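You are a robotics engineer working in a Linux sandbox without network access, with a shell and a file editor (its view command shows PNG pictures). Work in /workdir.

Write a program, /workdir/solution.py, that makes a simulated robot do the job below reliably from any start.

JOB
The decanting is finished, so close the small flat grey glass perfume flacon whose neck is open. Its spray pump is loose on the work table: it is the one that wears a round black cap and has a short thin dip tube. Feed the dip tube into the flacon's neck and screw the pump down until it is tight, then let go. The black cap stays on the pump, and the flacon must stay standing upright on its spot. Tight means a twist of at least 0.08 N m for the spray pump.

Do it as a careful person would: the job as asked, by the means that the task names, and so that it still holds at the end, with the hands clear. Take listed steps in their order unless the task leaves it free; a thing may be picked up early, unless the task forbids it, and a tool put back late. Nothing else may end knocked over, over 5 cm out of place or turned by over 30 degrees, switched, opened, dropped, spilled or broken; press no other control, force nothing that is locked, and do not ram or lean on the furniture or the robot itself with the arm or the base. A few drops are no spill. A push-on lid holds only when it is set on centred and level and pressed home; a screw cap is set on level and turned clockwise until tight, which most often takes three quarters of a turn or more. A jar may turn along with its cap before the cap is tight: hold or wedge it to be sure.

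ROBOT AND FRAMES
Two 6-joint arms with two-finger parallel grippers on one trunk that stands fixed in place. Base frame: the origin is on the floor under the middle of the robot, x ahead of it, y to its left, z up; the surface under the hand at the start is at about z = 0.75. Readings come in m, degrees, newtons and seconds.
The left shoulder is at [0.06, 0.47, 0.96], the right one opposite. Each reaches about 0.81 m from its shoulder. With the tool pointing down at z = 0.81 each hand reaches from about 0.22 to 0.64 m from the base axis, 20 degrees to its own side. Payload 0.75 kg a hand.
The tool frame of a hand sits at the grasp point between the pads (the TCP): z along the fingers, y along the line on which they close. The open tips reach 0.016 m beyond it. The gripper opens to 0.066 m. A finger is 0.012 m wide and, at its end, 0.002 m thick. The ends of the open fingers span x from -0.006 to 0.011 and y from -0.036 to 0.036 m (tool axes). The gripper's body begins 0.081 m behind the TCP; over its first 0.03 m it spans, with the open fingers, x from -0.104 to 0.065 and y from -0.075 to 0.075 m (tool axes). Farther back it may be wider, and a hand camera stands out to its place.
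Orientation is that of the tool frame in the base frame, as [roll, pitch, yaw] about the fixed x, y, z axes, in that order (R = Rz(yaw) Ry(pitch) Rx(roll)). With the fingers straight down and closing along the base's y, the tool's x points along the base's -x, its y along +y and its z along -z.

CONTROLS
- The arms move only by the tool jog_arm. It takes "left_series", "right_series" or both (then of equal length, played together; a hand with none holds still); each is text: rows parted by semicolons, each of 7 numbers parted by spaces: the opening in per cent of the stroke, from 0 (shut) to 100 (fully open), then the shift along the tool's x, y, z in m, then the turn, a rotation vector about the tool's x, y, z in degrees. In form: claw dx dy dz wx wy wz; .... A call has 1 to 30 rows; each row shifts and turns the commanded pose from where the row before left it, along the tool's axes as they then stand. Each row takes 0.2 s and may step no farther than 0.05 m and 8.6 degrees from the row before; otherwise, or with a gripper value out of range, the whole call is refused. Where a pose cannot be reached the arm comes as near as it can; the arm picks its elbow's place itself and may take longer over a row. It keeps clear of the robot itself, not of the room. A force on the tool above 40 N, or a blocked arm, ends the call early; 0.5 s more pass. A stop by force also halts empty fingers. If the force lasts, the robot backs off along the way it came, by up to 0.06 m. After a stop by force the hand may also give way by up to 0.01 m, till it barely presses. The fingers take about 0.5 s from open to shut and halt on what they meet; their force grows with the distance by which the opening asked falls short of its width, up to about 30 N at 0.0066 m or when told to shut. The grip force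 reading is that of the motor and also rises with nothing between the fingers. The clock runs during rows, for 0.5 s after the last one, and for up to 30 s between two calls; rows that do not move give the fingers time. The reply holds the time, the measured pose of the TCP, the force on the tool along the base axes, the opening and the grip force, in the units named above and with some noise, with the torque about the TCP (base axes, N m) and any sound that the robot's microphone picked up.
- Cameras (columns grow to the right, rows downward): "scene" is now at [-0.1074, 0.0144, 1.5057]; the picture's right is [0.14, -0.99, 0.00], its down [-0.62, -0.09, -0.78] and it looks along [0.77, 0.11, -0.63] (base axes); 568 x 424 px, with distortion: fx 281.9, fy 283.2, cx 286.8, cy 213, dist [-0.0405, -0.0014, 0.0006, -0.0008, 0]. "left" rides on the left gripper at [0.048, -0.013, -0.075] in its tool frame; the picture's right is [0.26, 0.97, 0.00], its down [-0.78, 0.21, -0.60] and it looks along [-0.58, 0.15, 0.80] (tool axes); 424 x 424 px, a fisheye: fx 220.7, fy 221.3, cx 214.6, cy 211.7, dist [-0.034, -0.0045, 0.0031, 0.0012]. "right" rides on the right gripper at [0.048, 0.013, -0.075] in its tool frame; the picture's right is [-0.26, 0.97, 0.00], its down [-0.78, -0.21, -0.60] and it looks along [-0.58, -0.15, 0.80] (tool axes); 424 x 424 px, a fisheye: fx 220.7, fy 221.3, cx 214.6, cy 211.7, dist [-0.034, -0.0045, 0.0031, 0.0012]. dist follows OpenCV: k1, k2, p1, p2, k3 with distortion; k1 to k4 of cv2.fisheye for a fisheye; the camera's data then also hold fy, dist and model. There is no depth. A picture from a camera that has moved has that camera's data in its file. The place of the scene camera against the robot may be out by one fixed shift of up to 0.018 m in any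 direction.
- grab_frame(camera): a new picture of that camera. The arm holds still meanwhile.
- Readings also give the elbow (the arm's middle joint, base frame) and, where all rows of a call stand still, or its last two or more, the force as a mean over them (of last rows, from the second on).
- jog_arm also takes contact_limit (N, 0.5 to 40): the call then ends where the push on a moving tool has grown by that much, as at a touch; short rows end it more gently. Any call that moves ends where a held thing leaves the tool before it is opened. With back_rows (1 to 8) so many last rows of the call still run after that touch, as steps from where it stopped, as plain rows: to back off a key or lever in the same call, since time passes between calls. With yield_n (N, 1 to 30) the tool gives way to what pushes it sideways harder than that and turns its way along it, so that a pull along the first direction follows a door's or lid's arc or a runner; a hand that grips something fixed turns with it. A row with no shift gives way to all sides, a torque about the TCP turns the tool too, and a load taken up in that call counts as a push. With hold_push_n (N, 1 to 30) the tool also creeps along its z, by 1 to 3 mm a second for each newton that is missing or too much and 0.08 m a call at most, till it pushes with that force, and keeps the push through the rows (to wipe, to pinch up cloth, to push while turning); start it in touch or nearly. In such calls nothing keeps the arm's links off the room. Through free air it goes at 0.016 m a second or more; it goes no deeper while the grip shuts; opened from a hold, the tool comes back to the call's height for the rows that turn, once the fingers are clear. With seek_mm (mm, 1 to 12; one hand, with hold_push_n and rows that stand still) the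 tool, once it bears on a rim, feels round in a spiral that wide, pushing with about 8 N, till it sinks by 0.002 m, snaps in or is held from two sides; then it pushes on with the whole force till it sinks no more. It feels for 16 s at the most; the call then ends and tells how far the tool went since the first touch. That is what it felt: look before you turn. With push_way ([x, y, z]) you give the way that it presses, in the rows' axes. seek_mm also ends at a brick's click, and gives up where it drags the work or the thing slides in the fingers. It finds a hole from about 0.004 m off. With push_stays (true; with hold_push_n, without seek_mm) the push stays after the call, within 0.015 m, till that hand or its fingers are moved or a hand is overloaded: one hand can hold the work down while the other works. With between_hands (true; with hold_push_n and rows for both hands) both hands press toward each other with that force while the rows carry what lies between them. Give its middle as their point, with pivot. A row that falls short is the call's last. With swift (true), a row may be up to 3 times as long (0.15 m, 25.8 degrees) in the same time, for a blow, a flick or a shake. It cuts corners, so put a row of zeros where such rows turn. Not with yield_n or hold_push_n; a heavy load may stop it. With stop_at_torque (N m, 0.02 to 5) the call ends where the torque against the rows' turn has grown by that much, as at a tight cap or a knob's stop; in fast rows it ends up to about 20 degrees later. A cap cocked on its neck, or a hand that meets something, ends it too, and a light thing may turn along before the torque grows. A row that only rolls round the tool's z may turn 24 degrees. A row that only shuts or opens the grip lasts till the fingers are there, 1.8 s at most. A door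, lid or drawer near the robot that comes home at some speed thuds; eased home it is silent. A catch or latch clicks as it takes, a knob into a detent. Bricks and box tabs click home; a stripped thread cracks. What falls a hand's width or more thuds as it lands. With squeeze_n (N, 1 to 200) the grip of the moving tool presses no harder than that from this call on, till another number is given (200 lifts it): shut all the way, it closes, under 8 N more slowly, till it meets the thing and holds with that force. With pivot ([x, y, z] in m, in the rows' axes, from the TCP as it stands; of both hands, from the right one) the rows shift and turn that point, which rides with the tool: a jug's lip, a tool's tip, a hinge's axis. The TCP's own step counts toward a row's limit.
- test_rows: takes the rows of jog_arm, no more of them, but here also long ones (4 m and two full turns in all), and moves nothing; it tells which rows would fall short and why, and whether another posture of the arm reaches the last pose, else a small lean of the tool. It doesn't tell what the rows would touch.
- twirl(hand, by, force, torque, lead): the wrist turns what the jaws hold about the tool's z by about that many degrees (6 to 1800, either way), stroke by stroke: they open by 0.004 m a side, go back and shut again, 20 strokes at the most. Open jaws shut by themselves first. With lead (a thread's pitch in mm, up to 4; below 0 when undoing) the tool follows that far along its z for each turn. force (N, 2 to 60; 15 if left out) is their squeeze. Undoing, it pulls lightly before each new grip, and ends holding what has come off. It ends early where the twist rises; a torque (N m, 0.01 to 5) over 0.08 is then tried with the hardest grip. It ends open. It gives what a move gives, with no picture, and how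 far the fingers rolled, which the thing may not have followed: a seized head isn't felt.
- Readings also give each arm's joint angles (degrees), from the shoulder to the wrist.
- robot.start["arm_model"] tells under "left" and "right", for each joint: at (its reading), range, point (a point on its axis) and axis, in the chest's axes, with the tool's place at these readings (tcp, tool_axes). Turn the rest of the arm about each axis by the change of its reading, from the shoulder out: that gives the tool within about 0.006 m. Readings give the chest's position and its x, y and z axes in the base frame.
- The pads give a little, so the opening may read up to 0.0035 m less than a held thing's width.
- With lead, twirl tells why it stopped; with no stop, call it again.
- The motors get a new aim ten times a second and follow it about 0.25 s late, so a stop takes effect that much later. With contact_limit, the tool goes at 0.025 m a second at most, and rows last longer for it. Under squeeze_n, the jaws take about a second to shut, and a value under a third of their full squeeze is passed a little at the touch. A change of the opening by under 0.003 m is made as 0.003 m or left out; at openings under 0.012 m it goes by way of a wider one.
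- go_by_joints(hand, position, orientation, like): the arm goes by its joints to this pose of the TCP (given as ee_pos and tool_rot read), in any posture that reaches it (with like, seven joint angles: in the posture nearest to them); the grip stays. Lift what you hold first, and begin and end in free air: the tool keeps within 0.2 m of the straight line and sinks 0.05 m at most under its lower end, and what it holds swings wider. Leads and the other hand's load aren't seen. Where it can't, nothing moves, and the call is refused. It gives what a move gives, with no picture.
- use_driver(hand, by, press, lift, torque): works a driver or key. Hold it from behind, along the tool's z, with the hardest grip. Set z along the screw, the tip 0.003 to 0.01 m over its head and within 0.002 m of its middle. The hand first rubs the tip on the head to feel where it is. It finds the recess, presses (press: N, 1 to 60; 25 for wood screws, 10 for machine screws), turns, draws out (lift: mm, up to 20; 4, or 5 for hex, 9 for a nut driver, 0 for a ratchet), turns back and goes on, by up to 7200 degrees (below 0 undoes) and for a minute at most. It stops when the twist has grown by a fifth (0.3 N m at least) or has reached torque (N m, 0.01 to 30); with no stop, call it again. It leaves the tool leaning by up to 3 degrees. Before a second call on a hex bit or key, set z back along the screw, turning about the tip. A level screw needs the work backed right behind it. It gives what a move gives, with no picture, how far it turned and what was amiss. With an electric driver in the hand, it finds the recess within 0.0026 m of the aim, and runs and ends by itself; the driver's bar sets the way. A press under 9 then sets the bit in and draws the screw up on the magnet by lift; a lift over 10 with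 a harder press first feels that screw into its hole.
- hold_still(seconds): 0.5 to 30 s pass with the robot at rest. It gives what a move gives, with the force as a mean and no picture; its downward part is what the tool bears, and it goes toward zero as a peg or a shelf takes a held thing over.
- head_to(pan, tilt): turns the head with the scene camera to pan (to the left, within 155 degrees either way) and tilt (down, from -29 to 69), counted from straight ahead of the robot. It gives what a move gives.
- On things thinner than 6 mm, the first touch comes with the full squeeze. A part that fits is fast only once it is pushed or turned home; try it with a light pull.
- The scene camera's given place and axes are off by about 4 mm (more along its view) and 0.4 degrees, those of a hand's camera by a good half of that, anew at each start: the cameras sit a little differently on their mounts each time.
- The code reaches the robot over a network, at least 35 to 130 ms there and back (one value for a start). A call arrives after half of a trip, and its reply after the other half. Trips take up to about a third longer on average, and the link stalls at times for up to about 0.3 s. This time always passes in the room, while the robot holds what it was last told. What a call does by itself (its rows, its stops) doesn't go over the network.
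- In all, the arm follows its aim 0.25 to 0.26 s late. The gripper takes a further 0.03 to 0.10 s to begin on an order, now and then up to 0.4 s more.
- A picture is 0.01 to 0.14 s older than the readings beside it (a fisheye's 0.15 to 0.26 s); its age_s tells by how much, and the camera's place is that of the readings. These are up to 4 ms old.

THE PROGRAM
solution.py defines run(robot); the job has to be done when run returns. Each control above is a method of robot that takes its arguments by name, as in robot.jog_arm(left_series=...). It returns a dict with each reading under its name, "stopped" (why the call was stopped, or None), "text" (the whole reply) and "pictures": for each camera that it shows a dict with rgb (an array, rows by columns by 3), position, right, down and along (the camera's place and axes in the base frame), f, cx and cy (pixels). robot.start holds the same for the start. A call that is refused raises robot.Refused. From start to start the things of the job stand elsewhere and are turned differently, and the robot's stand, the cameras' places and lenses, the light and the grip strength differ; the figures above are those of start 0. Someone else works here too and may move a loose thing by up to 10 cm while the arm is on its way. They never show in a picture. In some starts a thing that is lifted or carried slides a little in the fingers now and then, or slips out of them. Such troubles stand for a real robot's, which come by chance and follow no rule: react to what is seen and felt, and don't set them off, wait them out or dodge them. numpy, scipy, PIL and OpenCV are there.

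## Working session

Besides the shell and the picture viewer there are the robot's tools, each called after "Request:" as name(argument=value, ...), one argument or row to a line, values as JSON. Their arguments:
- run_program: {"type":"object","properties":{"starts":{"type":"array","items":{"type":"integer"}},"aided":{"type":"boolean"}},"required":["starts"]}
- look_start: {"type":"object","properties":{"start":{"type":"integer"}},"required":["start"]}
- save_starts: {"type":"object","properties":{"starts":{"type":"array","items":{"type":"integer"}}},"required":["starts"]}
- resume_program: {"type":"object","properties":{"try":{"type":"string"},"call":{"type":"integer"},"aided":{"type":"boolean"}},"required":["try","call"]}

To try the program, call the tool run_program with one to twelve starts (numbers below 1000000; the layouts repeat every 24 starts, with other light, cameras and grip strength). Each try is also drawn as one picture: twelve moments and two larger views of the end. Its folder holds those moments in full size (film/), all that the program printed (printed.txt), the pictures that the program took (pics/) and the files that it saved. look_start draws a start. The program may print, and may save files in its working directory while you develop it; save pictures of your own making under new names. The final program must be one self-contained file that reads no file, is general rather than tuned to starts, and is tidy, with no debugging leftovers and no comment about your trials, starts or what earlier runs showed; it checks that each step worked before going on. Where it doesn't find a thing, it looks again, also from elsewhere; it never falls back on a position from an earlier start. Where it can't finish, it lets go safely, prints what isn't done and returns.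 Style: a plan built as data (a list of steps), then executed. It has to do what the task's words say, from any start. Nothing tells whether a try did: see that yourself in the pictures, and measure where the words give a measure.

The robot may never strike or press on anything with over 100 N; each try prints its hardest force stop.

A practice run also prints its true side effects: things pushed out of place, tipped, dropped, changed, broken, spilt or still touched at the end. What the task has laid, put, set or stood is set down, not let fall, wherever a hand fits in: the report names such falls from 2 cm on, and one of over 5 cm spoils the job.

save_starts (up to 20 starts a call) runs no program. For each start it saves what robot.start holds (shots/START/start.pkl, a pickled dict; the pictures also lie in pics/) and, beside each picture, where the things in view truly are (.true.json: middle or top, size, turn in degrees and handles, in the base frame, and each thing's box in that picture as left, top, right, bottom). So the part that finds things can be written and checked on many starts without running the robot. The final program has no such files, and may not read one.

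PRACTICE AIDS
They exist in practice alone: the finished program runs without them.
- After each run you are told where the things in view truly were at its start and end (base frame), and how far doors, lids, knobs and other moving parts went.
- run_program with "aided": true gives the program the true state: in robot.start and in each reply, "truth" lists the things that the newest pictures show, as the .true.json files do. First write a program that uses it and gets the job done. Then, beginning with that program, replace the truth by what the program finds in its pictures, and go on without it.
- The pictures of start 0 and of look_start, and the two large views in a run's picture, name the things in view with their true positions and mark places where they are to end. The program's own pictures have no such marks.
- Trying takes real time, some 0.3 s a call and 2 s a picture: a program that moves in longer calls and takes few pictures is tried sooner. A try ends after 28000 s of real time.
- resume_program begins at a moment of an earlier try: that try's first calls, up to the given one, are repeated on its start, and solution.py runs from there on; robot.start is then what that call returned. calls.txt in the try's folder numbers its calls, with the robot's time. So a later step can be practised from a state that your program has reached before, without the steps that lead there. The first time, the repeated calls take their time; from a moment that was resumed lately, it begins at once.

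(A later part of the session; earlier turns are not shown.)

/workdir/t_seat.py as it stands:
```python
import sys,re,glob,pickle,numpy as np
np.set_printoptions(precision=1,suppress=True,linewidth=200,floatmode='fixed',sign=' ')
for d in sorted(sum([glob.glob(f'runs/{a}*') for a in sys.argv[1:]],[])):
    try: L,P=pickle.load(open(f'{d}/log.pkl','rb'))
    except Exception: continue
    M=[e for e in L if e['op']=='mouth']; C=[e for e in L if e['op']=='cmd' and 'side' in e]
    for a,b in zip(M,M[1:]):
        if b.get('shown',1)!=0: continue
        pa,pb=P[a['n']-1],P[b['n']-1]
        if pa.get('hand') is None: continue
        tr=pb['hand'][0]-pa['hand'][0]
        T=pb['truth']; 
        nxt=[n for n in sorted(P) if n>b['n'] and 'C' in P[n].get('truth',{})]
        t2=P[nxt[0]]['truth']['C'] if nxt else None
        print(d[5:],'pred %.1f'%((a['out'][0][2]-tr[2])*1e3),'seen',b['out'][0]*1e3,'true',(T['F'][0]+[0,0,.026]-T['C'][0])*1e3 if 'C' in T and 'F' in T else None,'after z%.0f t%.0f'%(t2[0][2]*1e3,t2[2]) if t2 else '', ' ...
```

```bash
cd /workdir; export OMP_NUM_THREADS=1; python t_s.py 052 | cut -c1-110; python t_seat.py 052; grep "setback" runs/052*/debug.txt | cut -c1-160
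```

```text
052_start36 
   TEST lifted [-0.6 -0.5 9.7] LATCHED 0.818 0.786
   right lean 4 grip 33
   cap 152 fl   8 tot 144 z810 mv [ 0 -3] T [ 5 -6] Fz [ 14   0] dz -1
   cap 152 fl  13 tot 283 z809 mv [ 0 -6] T [ 3 -3] Fz [ 11   1] dz -0
   cap 151 fl   6 tot 428 z809 mv [-1 10] T [ 7  0] Fz [ 9  4] dz -1
   cap 146 fl   5 tot 569 z809 mv [ 1  1] T [ 4  0] Fz [ 10   5] dz -1
   cap  56 fl  16 tot 609 z809 mv [ 2  0] T [  5 -12] Fz [ 12  14] dz -0
052_start37 
   TEST lifted [-1.6 1.3 11.1] LATCHED 0.82 0.788
   right lean 1 grip 24
   cap 155 fl   1 tot 154 z810 mv [-1  0] T [  0 -10] Fz [ 13  14] dz -2
   cap 153 fl   2 tot 305 z809 mv [-1 -1] T [ 1 -3] Fz [ 13  12] dz -2
   cap 147 fl   2 tot 450 z809 mv [ 1  0] T [  2 -15] Fz [ 11  15] dz -2
   cap 134 fl   3 tot 581 z809 mv [-1 -1] T [  2 -11] Fz [ 15  11] dz -1
   cap  46 fl  25 tot 602 z809 mv [-1 -5] T [ -3 -12] Fz [ 12  10] dz -1
052_start38 
   TEST lifted [-0.2 -1.7 5.7] LATCHED 0.815 0.783
   right lean 8 grip 23
   cap 149 fl   0 tot 149 z810 mv [ 1  0] T [-2 -6] Fz [ 12   9] dz -4
   cap 148 fl   1 tot 296 z809 mv [ 0  2] T [ 1 -3] Fz [ 14   9] dz -3
   cap 143 fl  13 tot 426 z809 mv [-1  1] T [-6 -9] Fz [ 9  9] dz -3
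   cap 140 fl  18 tot 548 z809 mv [-4 -1] T [-6 -7] Fz [ 13   8] dz -3
   cap  58 fl  43 tot 563 z809 mv [-2 -3] T [ 0  4] Fz [13 -1] dz -1
052_start39 
   TEST lifted [ 0. -2.6 8. ] LATCHED 0.817 0.784
   right lean 3 grip 33
   cap 148 fl   1 tot 147 z810 mv [ 1 -1] T [  2 -13] Fz [ 12  16] dz -1
   cap 149 fl   0 tot 296 z809 mv [ 1  0] T [ -2 -11] Fz [ 16  19] dz -1
   cap 149 fl   3 tot 442 z809 mv [ 1 -1] T [ 3 -8] Fz [ 17  19] dz -1
   cap 133 fl   2 tot 573 z809 mv [ 1  0] T [ 0 -8] Fz [ 17  19] dz -0
   cap  47 fl   5 tot 615 z809 mv [ 0 -3] T [ 7 -6] Fz [ 16  11] dz -1
   cap 150 fl   2 tot 763 z809 mv [-3  4] T [-8 -9] Fz [ 15  20] dz -0
   cap  55 fl  27 tot 791 z809 mv [-1 -3] T [ 10 -15] Fz [ 14  11] dz -0
052_start40 
   TEST lifted [-1.2 -1.7 5.4] LATCHED 0.815 0.782
   right lean 26 grip 33
   cap  67 fl  -3 tot  70 z811 mv [ 1 -5] T [-8  1] Fz [ 14   8] dz -4
   cap  71 fl   5 tot 136 z810 mv [ 0 -5] T [-3  6] Fz [  8  10] dz -4
   cap  74 fl   4 tot 206 z810 mv [ 3  6] T [ 7  8] Fz [ 10  10] dz -5
   cap  68 fl   0 tot 274 z809 mv [ 2 -2] T [ 0  6] Fz [ 10   9] dz -4
   cap  71 fl   3 tot 342 z809 mv [-4  1] T [-1 -1] Fz [ 12   8] dz -4
   cap  71 fl  10 tot 403 z809 mv [-1 -1] T [ 0 -5] Fz [ 13  10] dz -4
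   cap  65 fl   4 tot 464 z809 mv [ 0 -2] T [ 4 -4] Fz [ 10  10] dz -4
   cap  32 fl   4 tot 492 z809 mv [ 0  4] T [ 7  5] Fz [ 10   2] dz -1
   cap  52 fl  25 tot 519 z809 mv [ 0  1] T [-3  6] Fz [ 13   9] dz -3
052_start41 
   TEST lifted [0.8 0.9 9.2] LATCHED 0.818 0.785
   left lean 5 grip 33
   cap 148 fl   1 tot 147 z810 mv [ 0  3] T [ 4 -8] Fz [ 10  11] dz -2
   cap 148 fl  -9 tot 304 z809 mv [-2  9] T [-5 -2] Fz [12 -4] dz -1
   cap 149 fl  38 tot 415 z809 mv [ 6 -7] T [ -7 -11] Fz [11 -6] dz 0
   cap 150 fl  34 tot 531 z809 mv [-3  1] T [-7 -9] Fz [15 -1] dz 0
   cap  44 fl   2 tot 573 z809 mv [ 2 -7] T [-3 -8] Fz [ 12  10] dz -0
   cap  56 fl  24 tot 605 z809 mv [ 0 -3] T [-8 -5] Fz [ 14  13] dz -0
052_start42 
   setback: the cap is not to be seen on the flacon 
   setback: the pump is not where it was seen 
   setback: the pump is not where it was seen 
   setback: the pump is not where it was seen 
   setback: the pump is not where it was seen 
   setback: the pump is not where it was seen
052_start43 
   TEST lifted [0.5 0.6 9.8] LATCHED 0.819 0.786
   right lean 3 grip 28
   cap 152 fl   3 tot 149 z810 mv [ 1  0] T [ 4 -8] Fz [13 -1] dz -1
   cap 151 fl   1 tot 299 z809 mv [ 1 -1] T [ 6 -5] Fz [ 14   0] dz -1
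   cap 151 fl   8 tot 442 z809 mv [-1  0] T [  4 -11] Fz [ 14   1] dz -0
   cap 139 fl  15 tot 566 z809 mv [-1  1] T [ 3 -9] Fz [ 12   0] dz 0
   cap  45 fl  12 tot 599 z809 mv [ 3  1] T [ 6  0] Fz [ 12  12] dz -1
052_start44
052_start45 
   TEST lifted [ 0.3 -1. 9.3] LATCHED 0.818 0.786
   right lean 1 grip 33
   cap 145 fl -14 tot 159 z810 mv [-3 -5] T [ 4 -3] Fz [10 -4] dz -1
   cap 148 fl  12 tot 295 z809 mv [ 0 -7] T [-1 -7] Fz [ 11   6] dz -1
   cap 150 fl   2 tot 443 z809 mv [  6  15] T [-6 -1] Fz [ 14  14] dz -1
   cap 142 fl   4 tot 581 z809 mv [ 0  1] T [ 1 -5] Fz [ 11  11] dz -1
   cap  59 fl  19 tot 621 z809 mv [ 1  2] T [-8 -6] Fz [ 8  9] dz -0
052_start46 
   TEST lifted [-0.8 0.9 8. ] LATCHED 0.817 0.784
   left lean 1 grip 30
   cap 151 fl   0 tot 151 z810 mv [ 1  3] T [-3 -5] Fz [ 15   0] dz -1
   cap 148 fl   3 tot 296 z809 mv [ 0  4] T [-3 -2] Fz [ 13   0] dz -1
   cap 149 fl  10 tot 435 z809 mv [ 0 -9] T [-4 -3] Fz [ 15   0] dz -0
   cap 140 fl  11 tot 564 z809 mv [-1  0] T [-4 -3] Fz [ 18   1] dz 0
   cap  52 fl  29 tot 587 z809 mv [ 0 -1] T [ 9 -4] Fz [ 15   8] dz -0
052_start47 
   setback: the cap is not to be seen on the flacon 
   setback: the cap is not to be seen on the flacon 
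   TEST lifted [-1.2 -1.8 3.9] LATCHED 0.813 0.78
   right lean 38 grip 21
   cap  70 fl  -3 tot  73 z811 mv [ 3  0] T [-2  2] Fz [ 11  11] dz -8
   cap  67 fl  -4 tot 144 z810 mv [ 4  4] T [-5  0] Fz [  8  14] dz -8
   cap  68 fl  -2 tot 214 z810 mv [ 4  1] T [-1 -1] Fz [ 10  11] dz -7
   cap  68 fl   1 tot 281 z809 mv [-8 -8] T [-1  0] Fz [  9  12] dz -7
   cap  69 fl   0 tot 350 z809 mv [ 0 -1] T [-13   1] Fz [ 12  13] dz -8
   cap  66 fl   4 tot 412 z809 mv [ 1  1] T [-7  2] Fz [ 11  13] dz -7
   cap  67 fl   3 tot 476 z809 mv [ 2  1] T [ 1  3] Fz [ 10  11] dz -7
   cap  55 fl  25 tot 506 z809 mv [ 0  0] T [-3  3] Fz [ 10  13] dz -7
052_start36 pred -10.9 seen [-1.0 -0.6 -8.7] true [ 0.0  0.0 -9.0] after z811 t0 lands 1
052_start37 pred -8.4 seen [ 1.1  0.0 -7.2] true [ 0.0  0.0 -9.0] after z811 t0 lands 1
052_start38 pred -7.3 seen [-0.5  0.2 -6.8] true [ 0.0  0.0 -9.0] after z811 t0 lands 1
052_start39 pred -8.1 seen [ 0.2  0.2 -6.7] true [ 0.0  0.0 -9.0] after z811 t0 lands 1
052_start40 pred -13.2 seen [ -1.7  -0.3 -12.2] true [ -1.0  -1.0 -14.0] after z811 t0 lands 1
052_start41 pred -9.8 seen [ 0.3 -0.6 -8.8] true [ 0.0  0.0 -9.0] after z811 t0 lands 1
052_start42 pred -7.8 seen [-1.8  0.9 -8.7] true [-1.0  1.0 -9.0] after z761 t90 lands 1
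052_start43 pred -9.5 seen [-0.1  0.2 -8.5] true [ 0.0  0.0 -9.0] after z811 t0 lands 1
052_start45 pred -8.8 seen [ 0.4  0.7 -7.5] true [ 1.0  1.0 -9.0] after z811 t0 lands 1
052_start46 pred -8.4 seen [-0.2  0.7 -7.8] true [ 0.0  0.0 -9.0] after z811 t0 lands 1
052_start47 pred -12.4 seen [ -0.1  -1.2 -11.9] true [  1.0   1.0 -14.0] after z811 t0 lands 1
runs/052_start42/debug.txt:setback: the cap is not to be seen on the flacon
runs/052_start42/debug.txt:setback: the pump is not where it was seen
runs/052_start42/debug.txt:setback: the pump is not where it was seen
runs/052_start42/debug.txt:setback: the pump is not where it was seen
runs/052_start42/debug.txt:setback: the pump is not where it was seen
runs/052_start42/debug.txt:setback: the pump is not where it was seen
runs/052_start42/debug.txt:setback: the pump is not where it was seen
runs/052_start42/debug.txt:setback: the pump is not where it was seen
runs/052_start42/debug.txt:setback: the pump is not to be seen on the table
runs/052_start42/debug.txt:setback: the pump is not where it was seen
runs/052_start44/debug.txt:setback: the hand does not come to rest over the pump
runs/052_start44/debug.txt:setback: the hand does not come to rest over the pump
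runs/052_start44/debug.txt:setback: the hand does not come to rest over the pump
runs/052_start44/debug.txt:setback: the hand does not come to rest over the pump
runs/052_start44/debug.txt:setback: the hand does not come to rest over the pump
runs/052_start44/debug.txt:setback: the hand does not come to rest over the pump
runs/052_start44/debug.txt:setback: the hand does not come to rest over the pump
runs/052_start44/debug.txt:setback: the hand does not come to rest over the pump
runs/052_start44/debug.txt:setback: the hand does not come to rest over the pump
runs/052_start44/debug.txt:setback: the hand does not come to rest over the pump
runs/052_start47/debug.txt:setback: the cap is not to be seen on the flacon
runs/052_start47/debug.txt:setback: the cap is not to be seen on the flacon
```

```bash
cd /workdir; export OMP_NUM_THREADS=1; awk '/sink the pump onto the neck/{f=1} f' runs/052_start42/debug.txt | head -42 | cut -c1-190; grep plan_feed\  runs/052_start42/debug.txt; echo; head -60 runs/052_start44/debug.txt | cut -c1-170;  awk '/bring the fingers/{f=1} f' runs/052_start47/debug.txt | head -60 | cut -c1-170
```

```text
sink the pump onto the neck
== call 113 t 140.3
  [114 t=140] left C[406  -1 837] y-115 t1 F[407   1 776] y63 t0 P[406  -1 812] y-115 t1
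      flacon 1.01 moved [ 0.  -0.1  0.1] err [ 2.9 -2.7  1. ] ax [-0.03  0.01  1.  ] yaw -0
      pump 0.53 moved [-0.1 -0.2 -0.9] err [ 1.  -2.5  0.9] ax [-0.01 -0.   -1.  ] 
      pump 0.56 moved [-0.   1.6 -1.2] err [ 1.  -0.7  0.5] ax [-0.01 -0.06 -1.  ] 
  [115 t=140] right C[406  -1 837] y-115 t1 F[407   1 776] y63 t0 P[406  -1 812] y-115 t1
      flacon 1.01 moved [-0.1 -0.  -0. ] err [11.1 -0.2  8.9] ax [-0.02 -0.04  1.  ] yaw -4
      flacon 1.03 moved [-0.5 -0.3 -0.3] err [10.7 -0.4  8.6] ax [-0.02 -0.04  1.  ] yaw -4
      pump 0.98 moved [-0.1 -0.7 -1.3] err [ 9.2 13.7 -2.1] ax [ 0.   -0.07 -1.  ] 
    sight_mouth way [  0.6   2.  -34. ] tube [-0.026  0.019 -0.999] TRUE [  1.   2. -35.] [ 0.  0. -1.] t1 ERR [-0.4  0.   1. ]
    lower False by 18.1 [402.7  -3.2 825.3] [-3.  4.  4.] call 125
    lower True by 8.1 [403.1  -4.1 817.2] [ 0. -1.  9.] call 138
  [139 t=165] left C[408  -4 811] y-116 t1 F[407  -3 776] y62 t1
      flacon 0.64 moved [-0.3 -3.1 -0.3] err [ 2.6 -1.8  0.7] ax [-0.03  0.01  1.  ] yaw 1
      pump 0.44 moved [ 0.  -0.1  0.5] err [ 0.6 -1.6  2.1] ax [-0.01  0.01 -1.  ] 
      pump 0.41 moved [-0.  -1.1  0.2] err [ 0.5 -2.6  1.7] ax [ 0.    0.09 -1.  ] 
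  [140 t=165] right C[408  -4 811] y-116 t1 F[407  -3 776] y62 t1
      flacon 0.31 moved [ 0.1 -0.1 -0.1] err [11.1  3.8  8.8] ax [-0.02 -0.04  1.  ] yaw -3
      flacon 0.64 moved [-0.6 -2.6 -3.1] err [10.5  1.3  5.8] ax [-0.01 -0.04  1.  ] yaw -6
      pump 0.46 moved [ 1.2 -1.1 -1.7] err [ 9.9 13.4 -4. ] ax [-0.   -0.08 -1.  ] 
    sight_mouth way [-1.8  0.9 -8.7] tube [-0.024  0.015 -1.   ]
    seat_collar over by -2.2
leave the pump on the neck
== call 140 t 164.6
    relax [403.1  -4.1 817.2] [ 0. -1.  9.] -> [402.8  -4.1 817.1] [ 1.  0. -2.] strain [0.4 0.  0.5 0.2 0.6 0.6] call 141
    move left to [386.1  -0.9 888.3] miss [-1.2  1.4 -1.2] F [  8. -17.  -8.] call 144
bring the fingers round the cap
== call 144 t 170.5
    plan_stroke ('right', 90, array([-0.04,  0.2 , -0.98]), array([ 0.17, -0.96, -0.21]))
  [147 t=180] right C[345  36 761] y-122 t90 F[375  18 761] y58 t90
      seek closed 0.36 moved [-27.4  13.1 -22.3] err [ 7.2 -9.8 -7.3] ax [ 0.01 -0.03  1.  ]
      closed 0.37 moved [ 1.8  1.4 -4.3] err [  9.   -8.4 -11.7] ax [0.03 0.01 1.  ] yaw -0
      seek closed 0.32 moved [-27.2  12.3 -19. ] err [  7.3 -10.6  -4. ] ax [ 0.02 -0.04  1.  ]
      closed 0.37 moved [ 1.3  2.1 -6.2] err [  8.6  -8.5 -10.2] ax [0.03 0.01 1.  ] yaw -2
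    capped False cap 0.00 body -0.04
setback: the cap is not to be seen on the flacon
raise the hands
== call 147 t 179.8
look at the neck
== call 147 t 179.8
  [149 t=183] right C[345  36 761] y-122 t90 F[375  18 761] y58 t90
    plan_feed (np.int64(350), array([ 0.418, -0.071,  0.823]), array([ 0.  ,  0.87, -0.5 ]), array([-0.  ,  0.5 ,  0.87]))

raise the hands
== call 0 t 0
look at the neck
== call 0 t 0
find the flacon
== call 0 t 0
  [4 t=7] scene F[ 494 -136  776] y-18 t0
      search flacon 0.71/0.13 [ 492.6 -118.2  802. ] az 163
  [6 t=10] right C[474 -30 760] y-114 t90 F[ 494 -136  776] y-18 t0 P[451 -19 760] y-114 t90
      search flacon 0.68/0.27 [ 501.2 -117.4  802. ] az 160
find the pump
== call 6 t 10.2
      search pump 0.78/0.31 [471.1 -10.5 761. ] az 157
      search pump 1.20/0.60 [480.1  -8.7 761. ] az 158
    plan_feed_grip (np.float64(inf), 'left')
take the pump to move it
== call 6 t 10.2
    plan_carry (np.float64(2.0), 'left', [-25, 0, 0])
  [9 t=22] left C[474 -30 760] y-114 t90 F[ 494 -136  776] y-18 t0 P[451 -19 760] y-114 t90
      search pump 1.08/0.28 [469.9 -40.2 761. ] az 158
      pump 1.19 moved [0.3 0.6 2.6] err [-3.8 -9.6  3.6] ax [-0.93  0.38  0.  ] 
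      search flacon 0.64/0.04 [ 495.6 -157.2  802. ] az -16
    plan_carry (np.float64(1.1), 'right', [-10, 0, -8])
  [12 t=34] right C[474 -30 760] y-114 t90 F[ 494 -136  776] y-18 t0 P[451 -19 760] y-114 t90
      search pump 1.23/0.67 [472.9  -9.3 761. ] az 158
      pump 1.23 moved [-0.3  0.9 -2.1] err [-1.3 21.6 -1.1] ax [-0.92  0.38  0.  ] 
      search flacon 0.69/0.08 [ 492.7 -116.5  802. ] az -17
    plan_carry (np.float64(1.5), 'left', [-25, 0, 0])
  [15 t=46] left C[474 -30 760] y-114 t90 F[ 494 -136  776] y-18 t0 P[451 -19 760] y-114 t90
      search pump 1.07/0.63 [469.4 -39.  761. ] az 158
      pump 1.19 moved [0.1 0.4 1.5] err [-4.5 -8.6  2.5] ax [-0.93  0.37  0.  ] 
      search flacon 0.65/0.05 [ 496.1 -154.9  802. ] az -15
    plan_carry (np.float64(1.2), 'right', [-10, 0, -8])
  [18 t=58] right C[474 -30 760] y-114 t90 F[ 494 -136  776] y-18 t0 P[451 -19 760] y-114 t90
      search pump 1.22/0.68 [473.2  -9.6 761. ] az 157
      pump 1.22 moved [-0.1  0.5 -1.3] err [-0.9 20.9 -0.3] ax [-0.92  0.39  0.  ] 
      search flacon 0.68/0.13 [ 492.9 -117.   802. ] az 163
    plan_carry (np.float64(1.5), 'left', [-25, 0, 0])
setback: the hand does not come to rest over the pump
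raise the hands
== call 18 t 58.0
look at the neck
== call 20 t 62.1
find the flacon
== call 20 t 62.1
  [23 t=68] scene F[ 494 -136  776] y-18 t0
      search flacon 0.71/0.13 [ 489.9 -117.1  802. ] az -19
  [25 t=72] right C[474 -30 760] y-114 t90 F[ 494 -136  776] y-18 t0 P[451 -19 760] y-114 t90
      search flacon 0.68/0.27 [ 501.2 -117.4  802. ] az 160
find the pump
== call 25 t 71.8
      search pump 0.68/0.30 [474.6 -17.2 761. ] az 149
      search pump 1.15/0.67 [480.2  -8.3 761. ] az 158
    plan_feed_grip (np.float64(inf), 'left')
take the pump to move it
== call 25 t 71.8
    plan_carry (np.float64(2.1), 'left', [-25, 0, 0])
  [28 t=83] left C[474 -30 760] y-114 t90 F[ 494 -136  776] y-18 t0 P[451 -19 760] y-114 t90
      search pump 1.10/0.22 [469.6 -39.4 761. ] az 158
      pump 1.20 moved [0.4 0.8 3.3] err [-4.  -8.7  4.3] ax [-0.92  0.38  0.  ] 
bring the fingers round the cap
== call 144 t 171.2
    plan_stroke ('right', 70, array([ 0.11,  0.63, -0.77]), array([-0.13, -0.75, -0.64]))
  [147 t=181] right C[511   4 811] y-138 t0 F[511   4 776] y-110 t0
      seek closed 1.16 moved [ -1.1 -26.6 -10.1] err [  4.3 -16.8 -10.1] ax [0.07 0.01 1.  ]
      closed 1.16 moved [ 0.6 -0.  -0.3] err [  4.8 -16.8 -10.4] ax [0.08 0.   1.  ] yaw 15
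    capped True cap 0.71 body 0.45
    move right to [492.5 -17.  833.1] miss [ 0.2 -0.5 -1.2] F [3. 6. 5.] call 149
  [150 t=184] right C[511   4 811] y-138 t0 F[511   4 776] y-110 t0
      seek closed 1.08 moved [1.2 0.4 4.1] err [  6.  -16.5  -6.3] ax [0.06 0.02 1.  ]
      closed 1.08 moved [ 0.1  0.  -0. ] err [  6.1 -16.5  -6.3] ax [0.06 0.02 1.  ] yaw 3
    capped True cap 0.59 body 0.49
    move right to [509.5 -13.7 818.1] miss [1.1 0.4 0.2] F [-15. -22.   4.] call 152
    move right to [512.6 -13.2 817.2] miss [-0.3  0.4  0.2] F [-16. -21.   4.] call 153
  [154 t=188] right C[511   4 811] y-138 t0 F[511   4 776] y-110 t0
      seek closed 1.16 moved [ 5.2  2.2 -3.1] err [ 11.3 -14.3  -9.4] ax [0.12 0.02 0.99]
      closed 1.16 moved [ 1.2 -0.1 -0.6] err [ 12.4 -14.4 -10. ] ax [0.13 0.03 0.99] yaw -5
    capped True cap 0.76 body 0.41
    learn lean 1.5 tilt [-1.4 -0.1  0. ] drift [0. 0. 0.]
    move right to [520.9 -13.5 813.5] miss [ 0.8  0.5 -1. ] F [12. 11. -6.] call 156
  [157 t=193] right C[511   4 811] y-138 t0 F[511   4 776] y-110 t0
      seek closed 1.21 moved [-6.4  4.3  4.3] err [  6.1 -10.1  -5.7] ax [0.1  0.07 0.99]
      closed 1.23 moved [ 0.3  0.2 -0. ] err [ 6.3 -9.9 -5.8] ax [0.12 0.09 0.99] yaw 3
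    capped True cap 0.93 body 0.31
    learn lean -0.8 tilt [-1.4  2.5  0. ] drift [0. 0. 0.]
    move right to [517.7 -10.  817.8] miss [ 0.1  0.9 -0.3] F [-16. -12.   3.] call 159
  [160 t=197] right C[511   4 811] y-138 t0 F[511   4 776] y-110 t0
      seek closed 1.49 moved [-3.2  7.1  5.6] err [ 3.2 -2.8 -0.2] ax [0.06 0.1  0.99]
      closed 1.51 moved [ 0.   0.1 -0.3] err [ 3.2 -2.7 -0.5] ax [0.07 0.13 0.99] yaw -3
    capped True cap 0.86 body 0.66
    learn lean -2.1 tilt [-1.4  2.5  0. ] drift [0. 0. 0.]
start the pump on its thread
== call 161 t 199.0
    move right to [514.2  -2.4 820.1] miss [-0.5 -0.1 -0.6] F [-11. -10.   3.] call 162
    relax [513.7  -2.5 819.5] [-11. -10.   3.] -> [513.9  -2.3 819.7] [ 4.  3. -1.] strain [ 0.5  0.  -0.6 -0.6 -0.1  1.1] call 163
    shut ('right', 0.0204, 20.4, array([ 0.514 , -0.0022,  0.8198]), array([5.3, 2.8, 0.3]))
    bear_along [514.   -2.2 819.8] [5. 3. 0.] -> [514.1  -2.7 819.7] [-12.  -7.  11.] strain [ 0.   1.9  2.1 -3.6  3.1  0. ] call 165
    bear_along [514.1  -2.7 819.7] [-12.  -7.  11.] -> [519.4 -10.6 811.6] [-17. -22.  11.] strain [ 1.   1.7  2.  -2.  -1.1  4.9] call 166
    relax [519.4 -10.6 811.6] [-17. -22.  11.] -> [519.4 -10.2 811.8] [-0.  1.  1.] strain [ 0.5 -0.   0.8 -0.6 -0.6  0.6] call 167
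    move right to [519.2 -10.  818. ] miss [-1.4 -0.5 -5.2] F [14. 20. -8.] call 169
    twist turned 0 push 9 (70, 0.6)
    move right to [519.8 -10.8 813.7] miss [-1.3  0.7 -0.6] F [17. 22. -7.] call 173
  [174 t=217] right C[514   4 811] y152 t0 F[514   4 776] y-107 t0
      seek closed 1.23 moved [  9.5 -11.   -9.8] err [  9.7 -13.7 -10.3] ax [0.14 0.02 0.99]
      closed 1.27 moved [0.2 0.1 0.2] err [  9.9 -13.6 -10.1] ax [0.18 0.01 0.98] yaw 16
    capped True cap 0.82 body 0.45
    learn lean 0.4 tilt [-0.5  2.1  0. ] drift [0.3 0.2 0. ]
    move right to [515.   -8.7 817.9] miss [-0.1 -0.2 -0.4] F [ 1.  2. -9.] call 176
  [177 t=221] right C[514   4 811] y152 t0 F[514   4 776] y-107 t0
      seek closed 1.09 moved [-2.5  4.4  2.1] err [ 7.4 -9.3 -7.9] ax [0.11 0.08 0.99]
      closed 1.15 moved [-0.3 -0.   0. ] err [ 7.1 -9.3 -7.9] ax [0.17 0.1  0.98] yaw 13
      seek closed 1.09 moved [-2.5  4.4  2.1] err [ 7.4 -9.3 -7.9] ax [0.11 0.08 0.99]
      closed 1.15 moved [-0.3 -0.   0. ] err [ 7.1 -9.3 -7.9] ax [0.17 0.1  0.98] yaw 13
    capped False cap 0.12 body 0.25
setback: the cap is not to be seen on the flacon
raise the hands
== call 177 t 221.1
look at the neck
== call 180 t 225.7
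  [184 t=234] left C[514   4 811] y152 t0 F[514   4 776] y-107 t0
```

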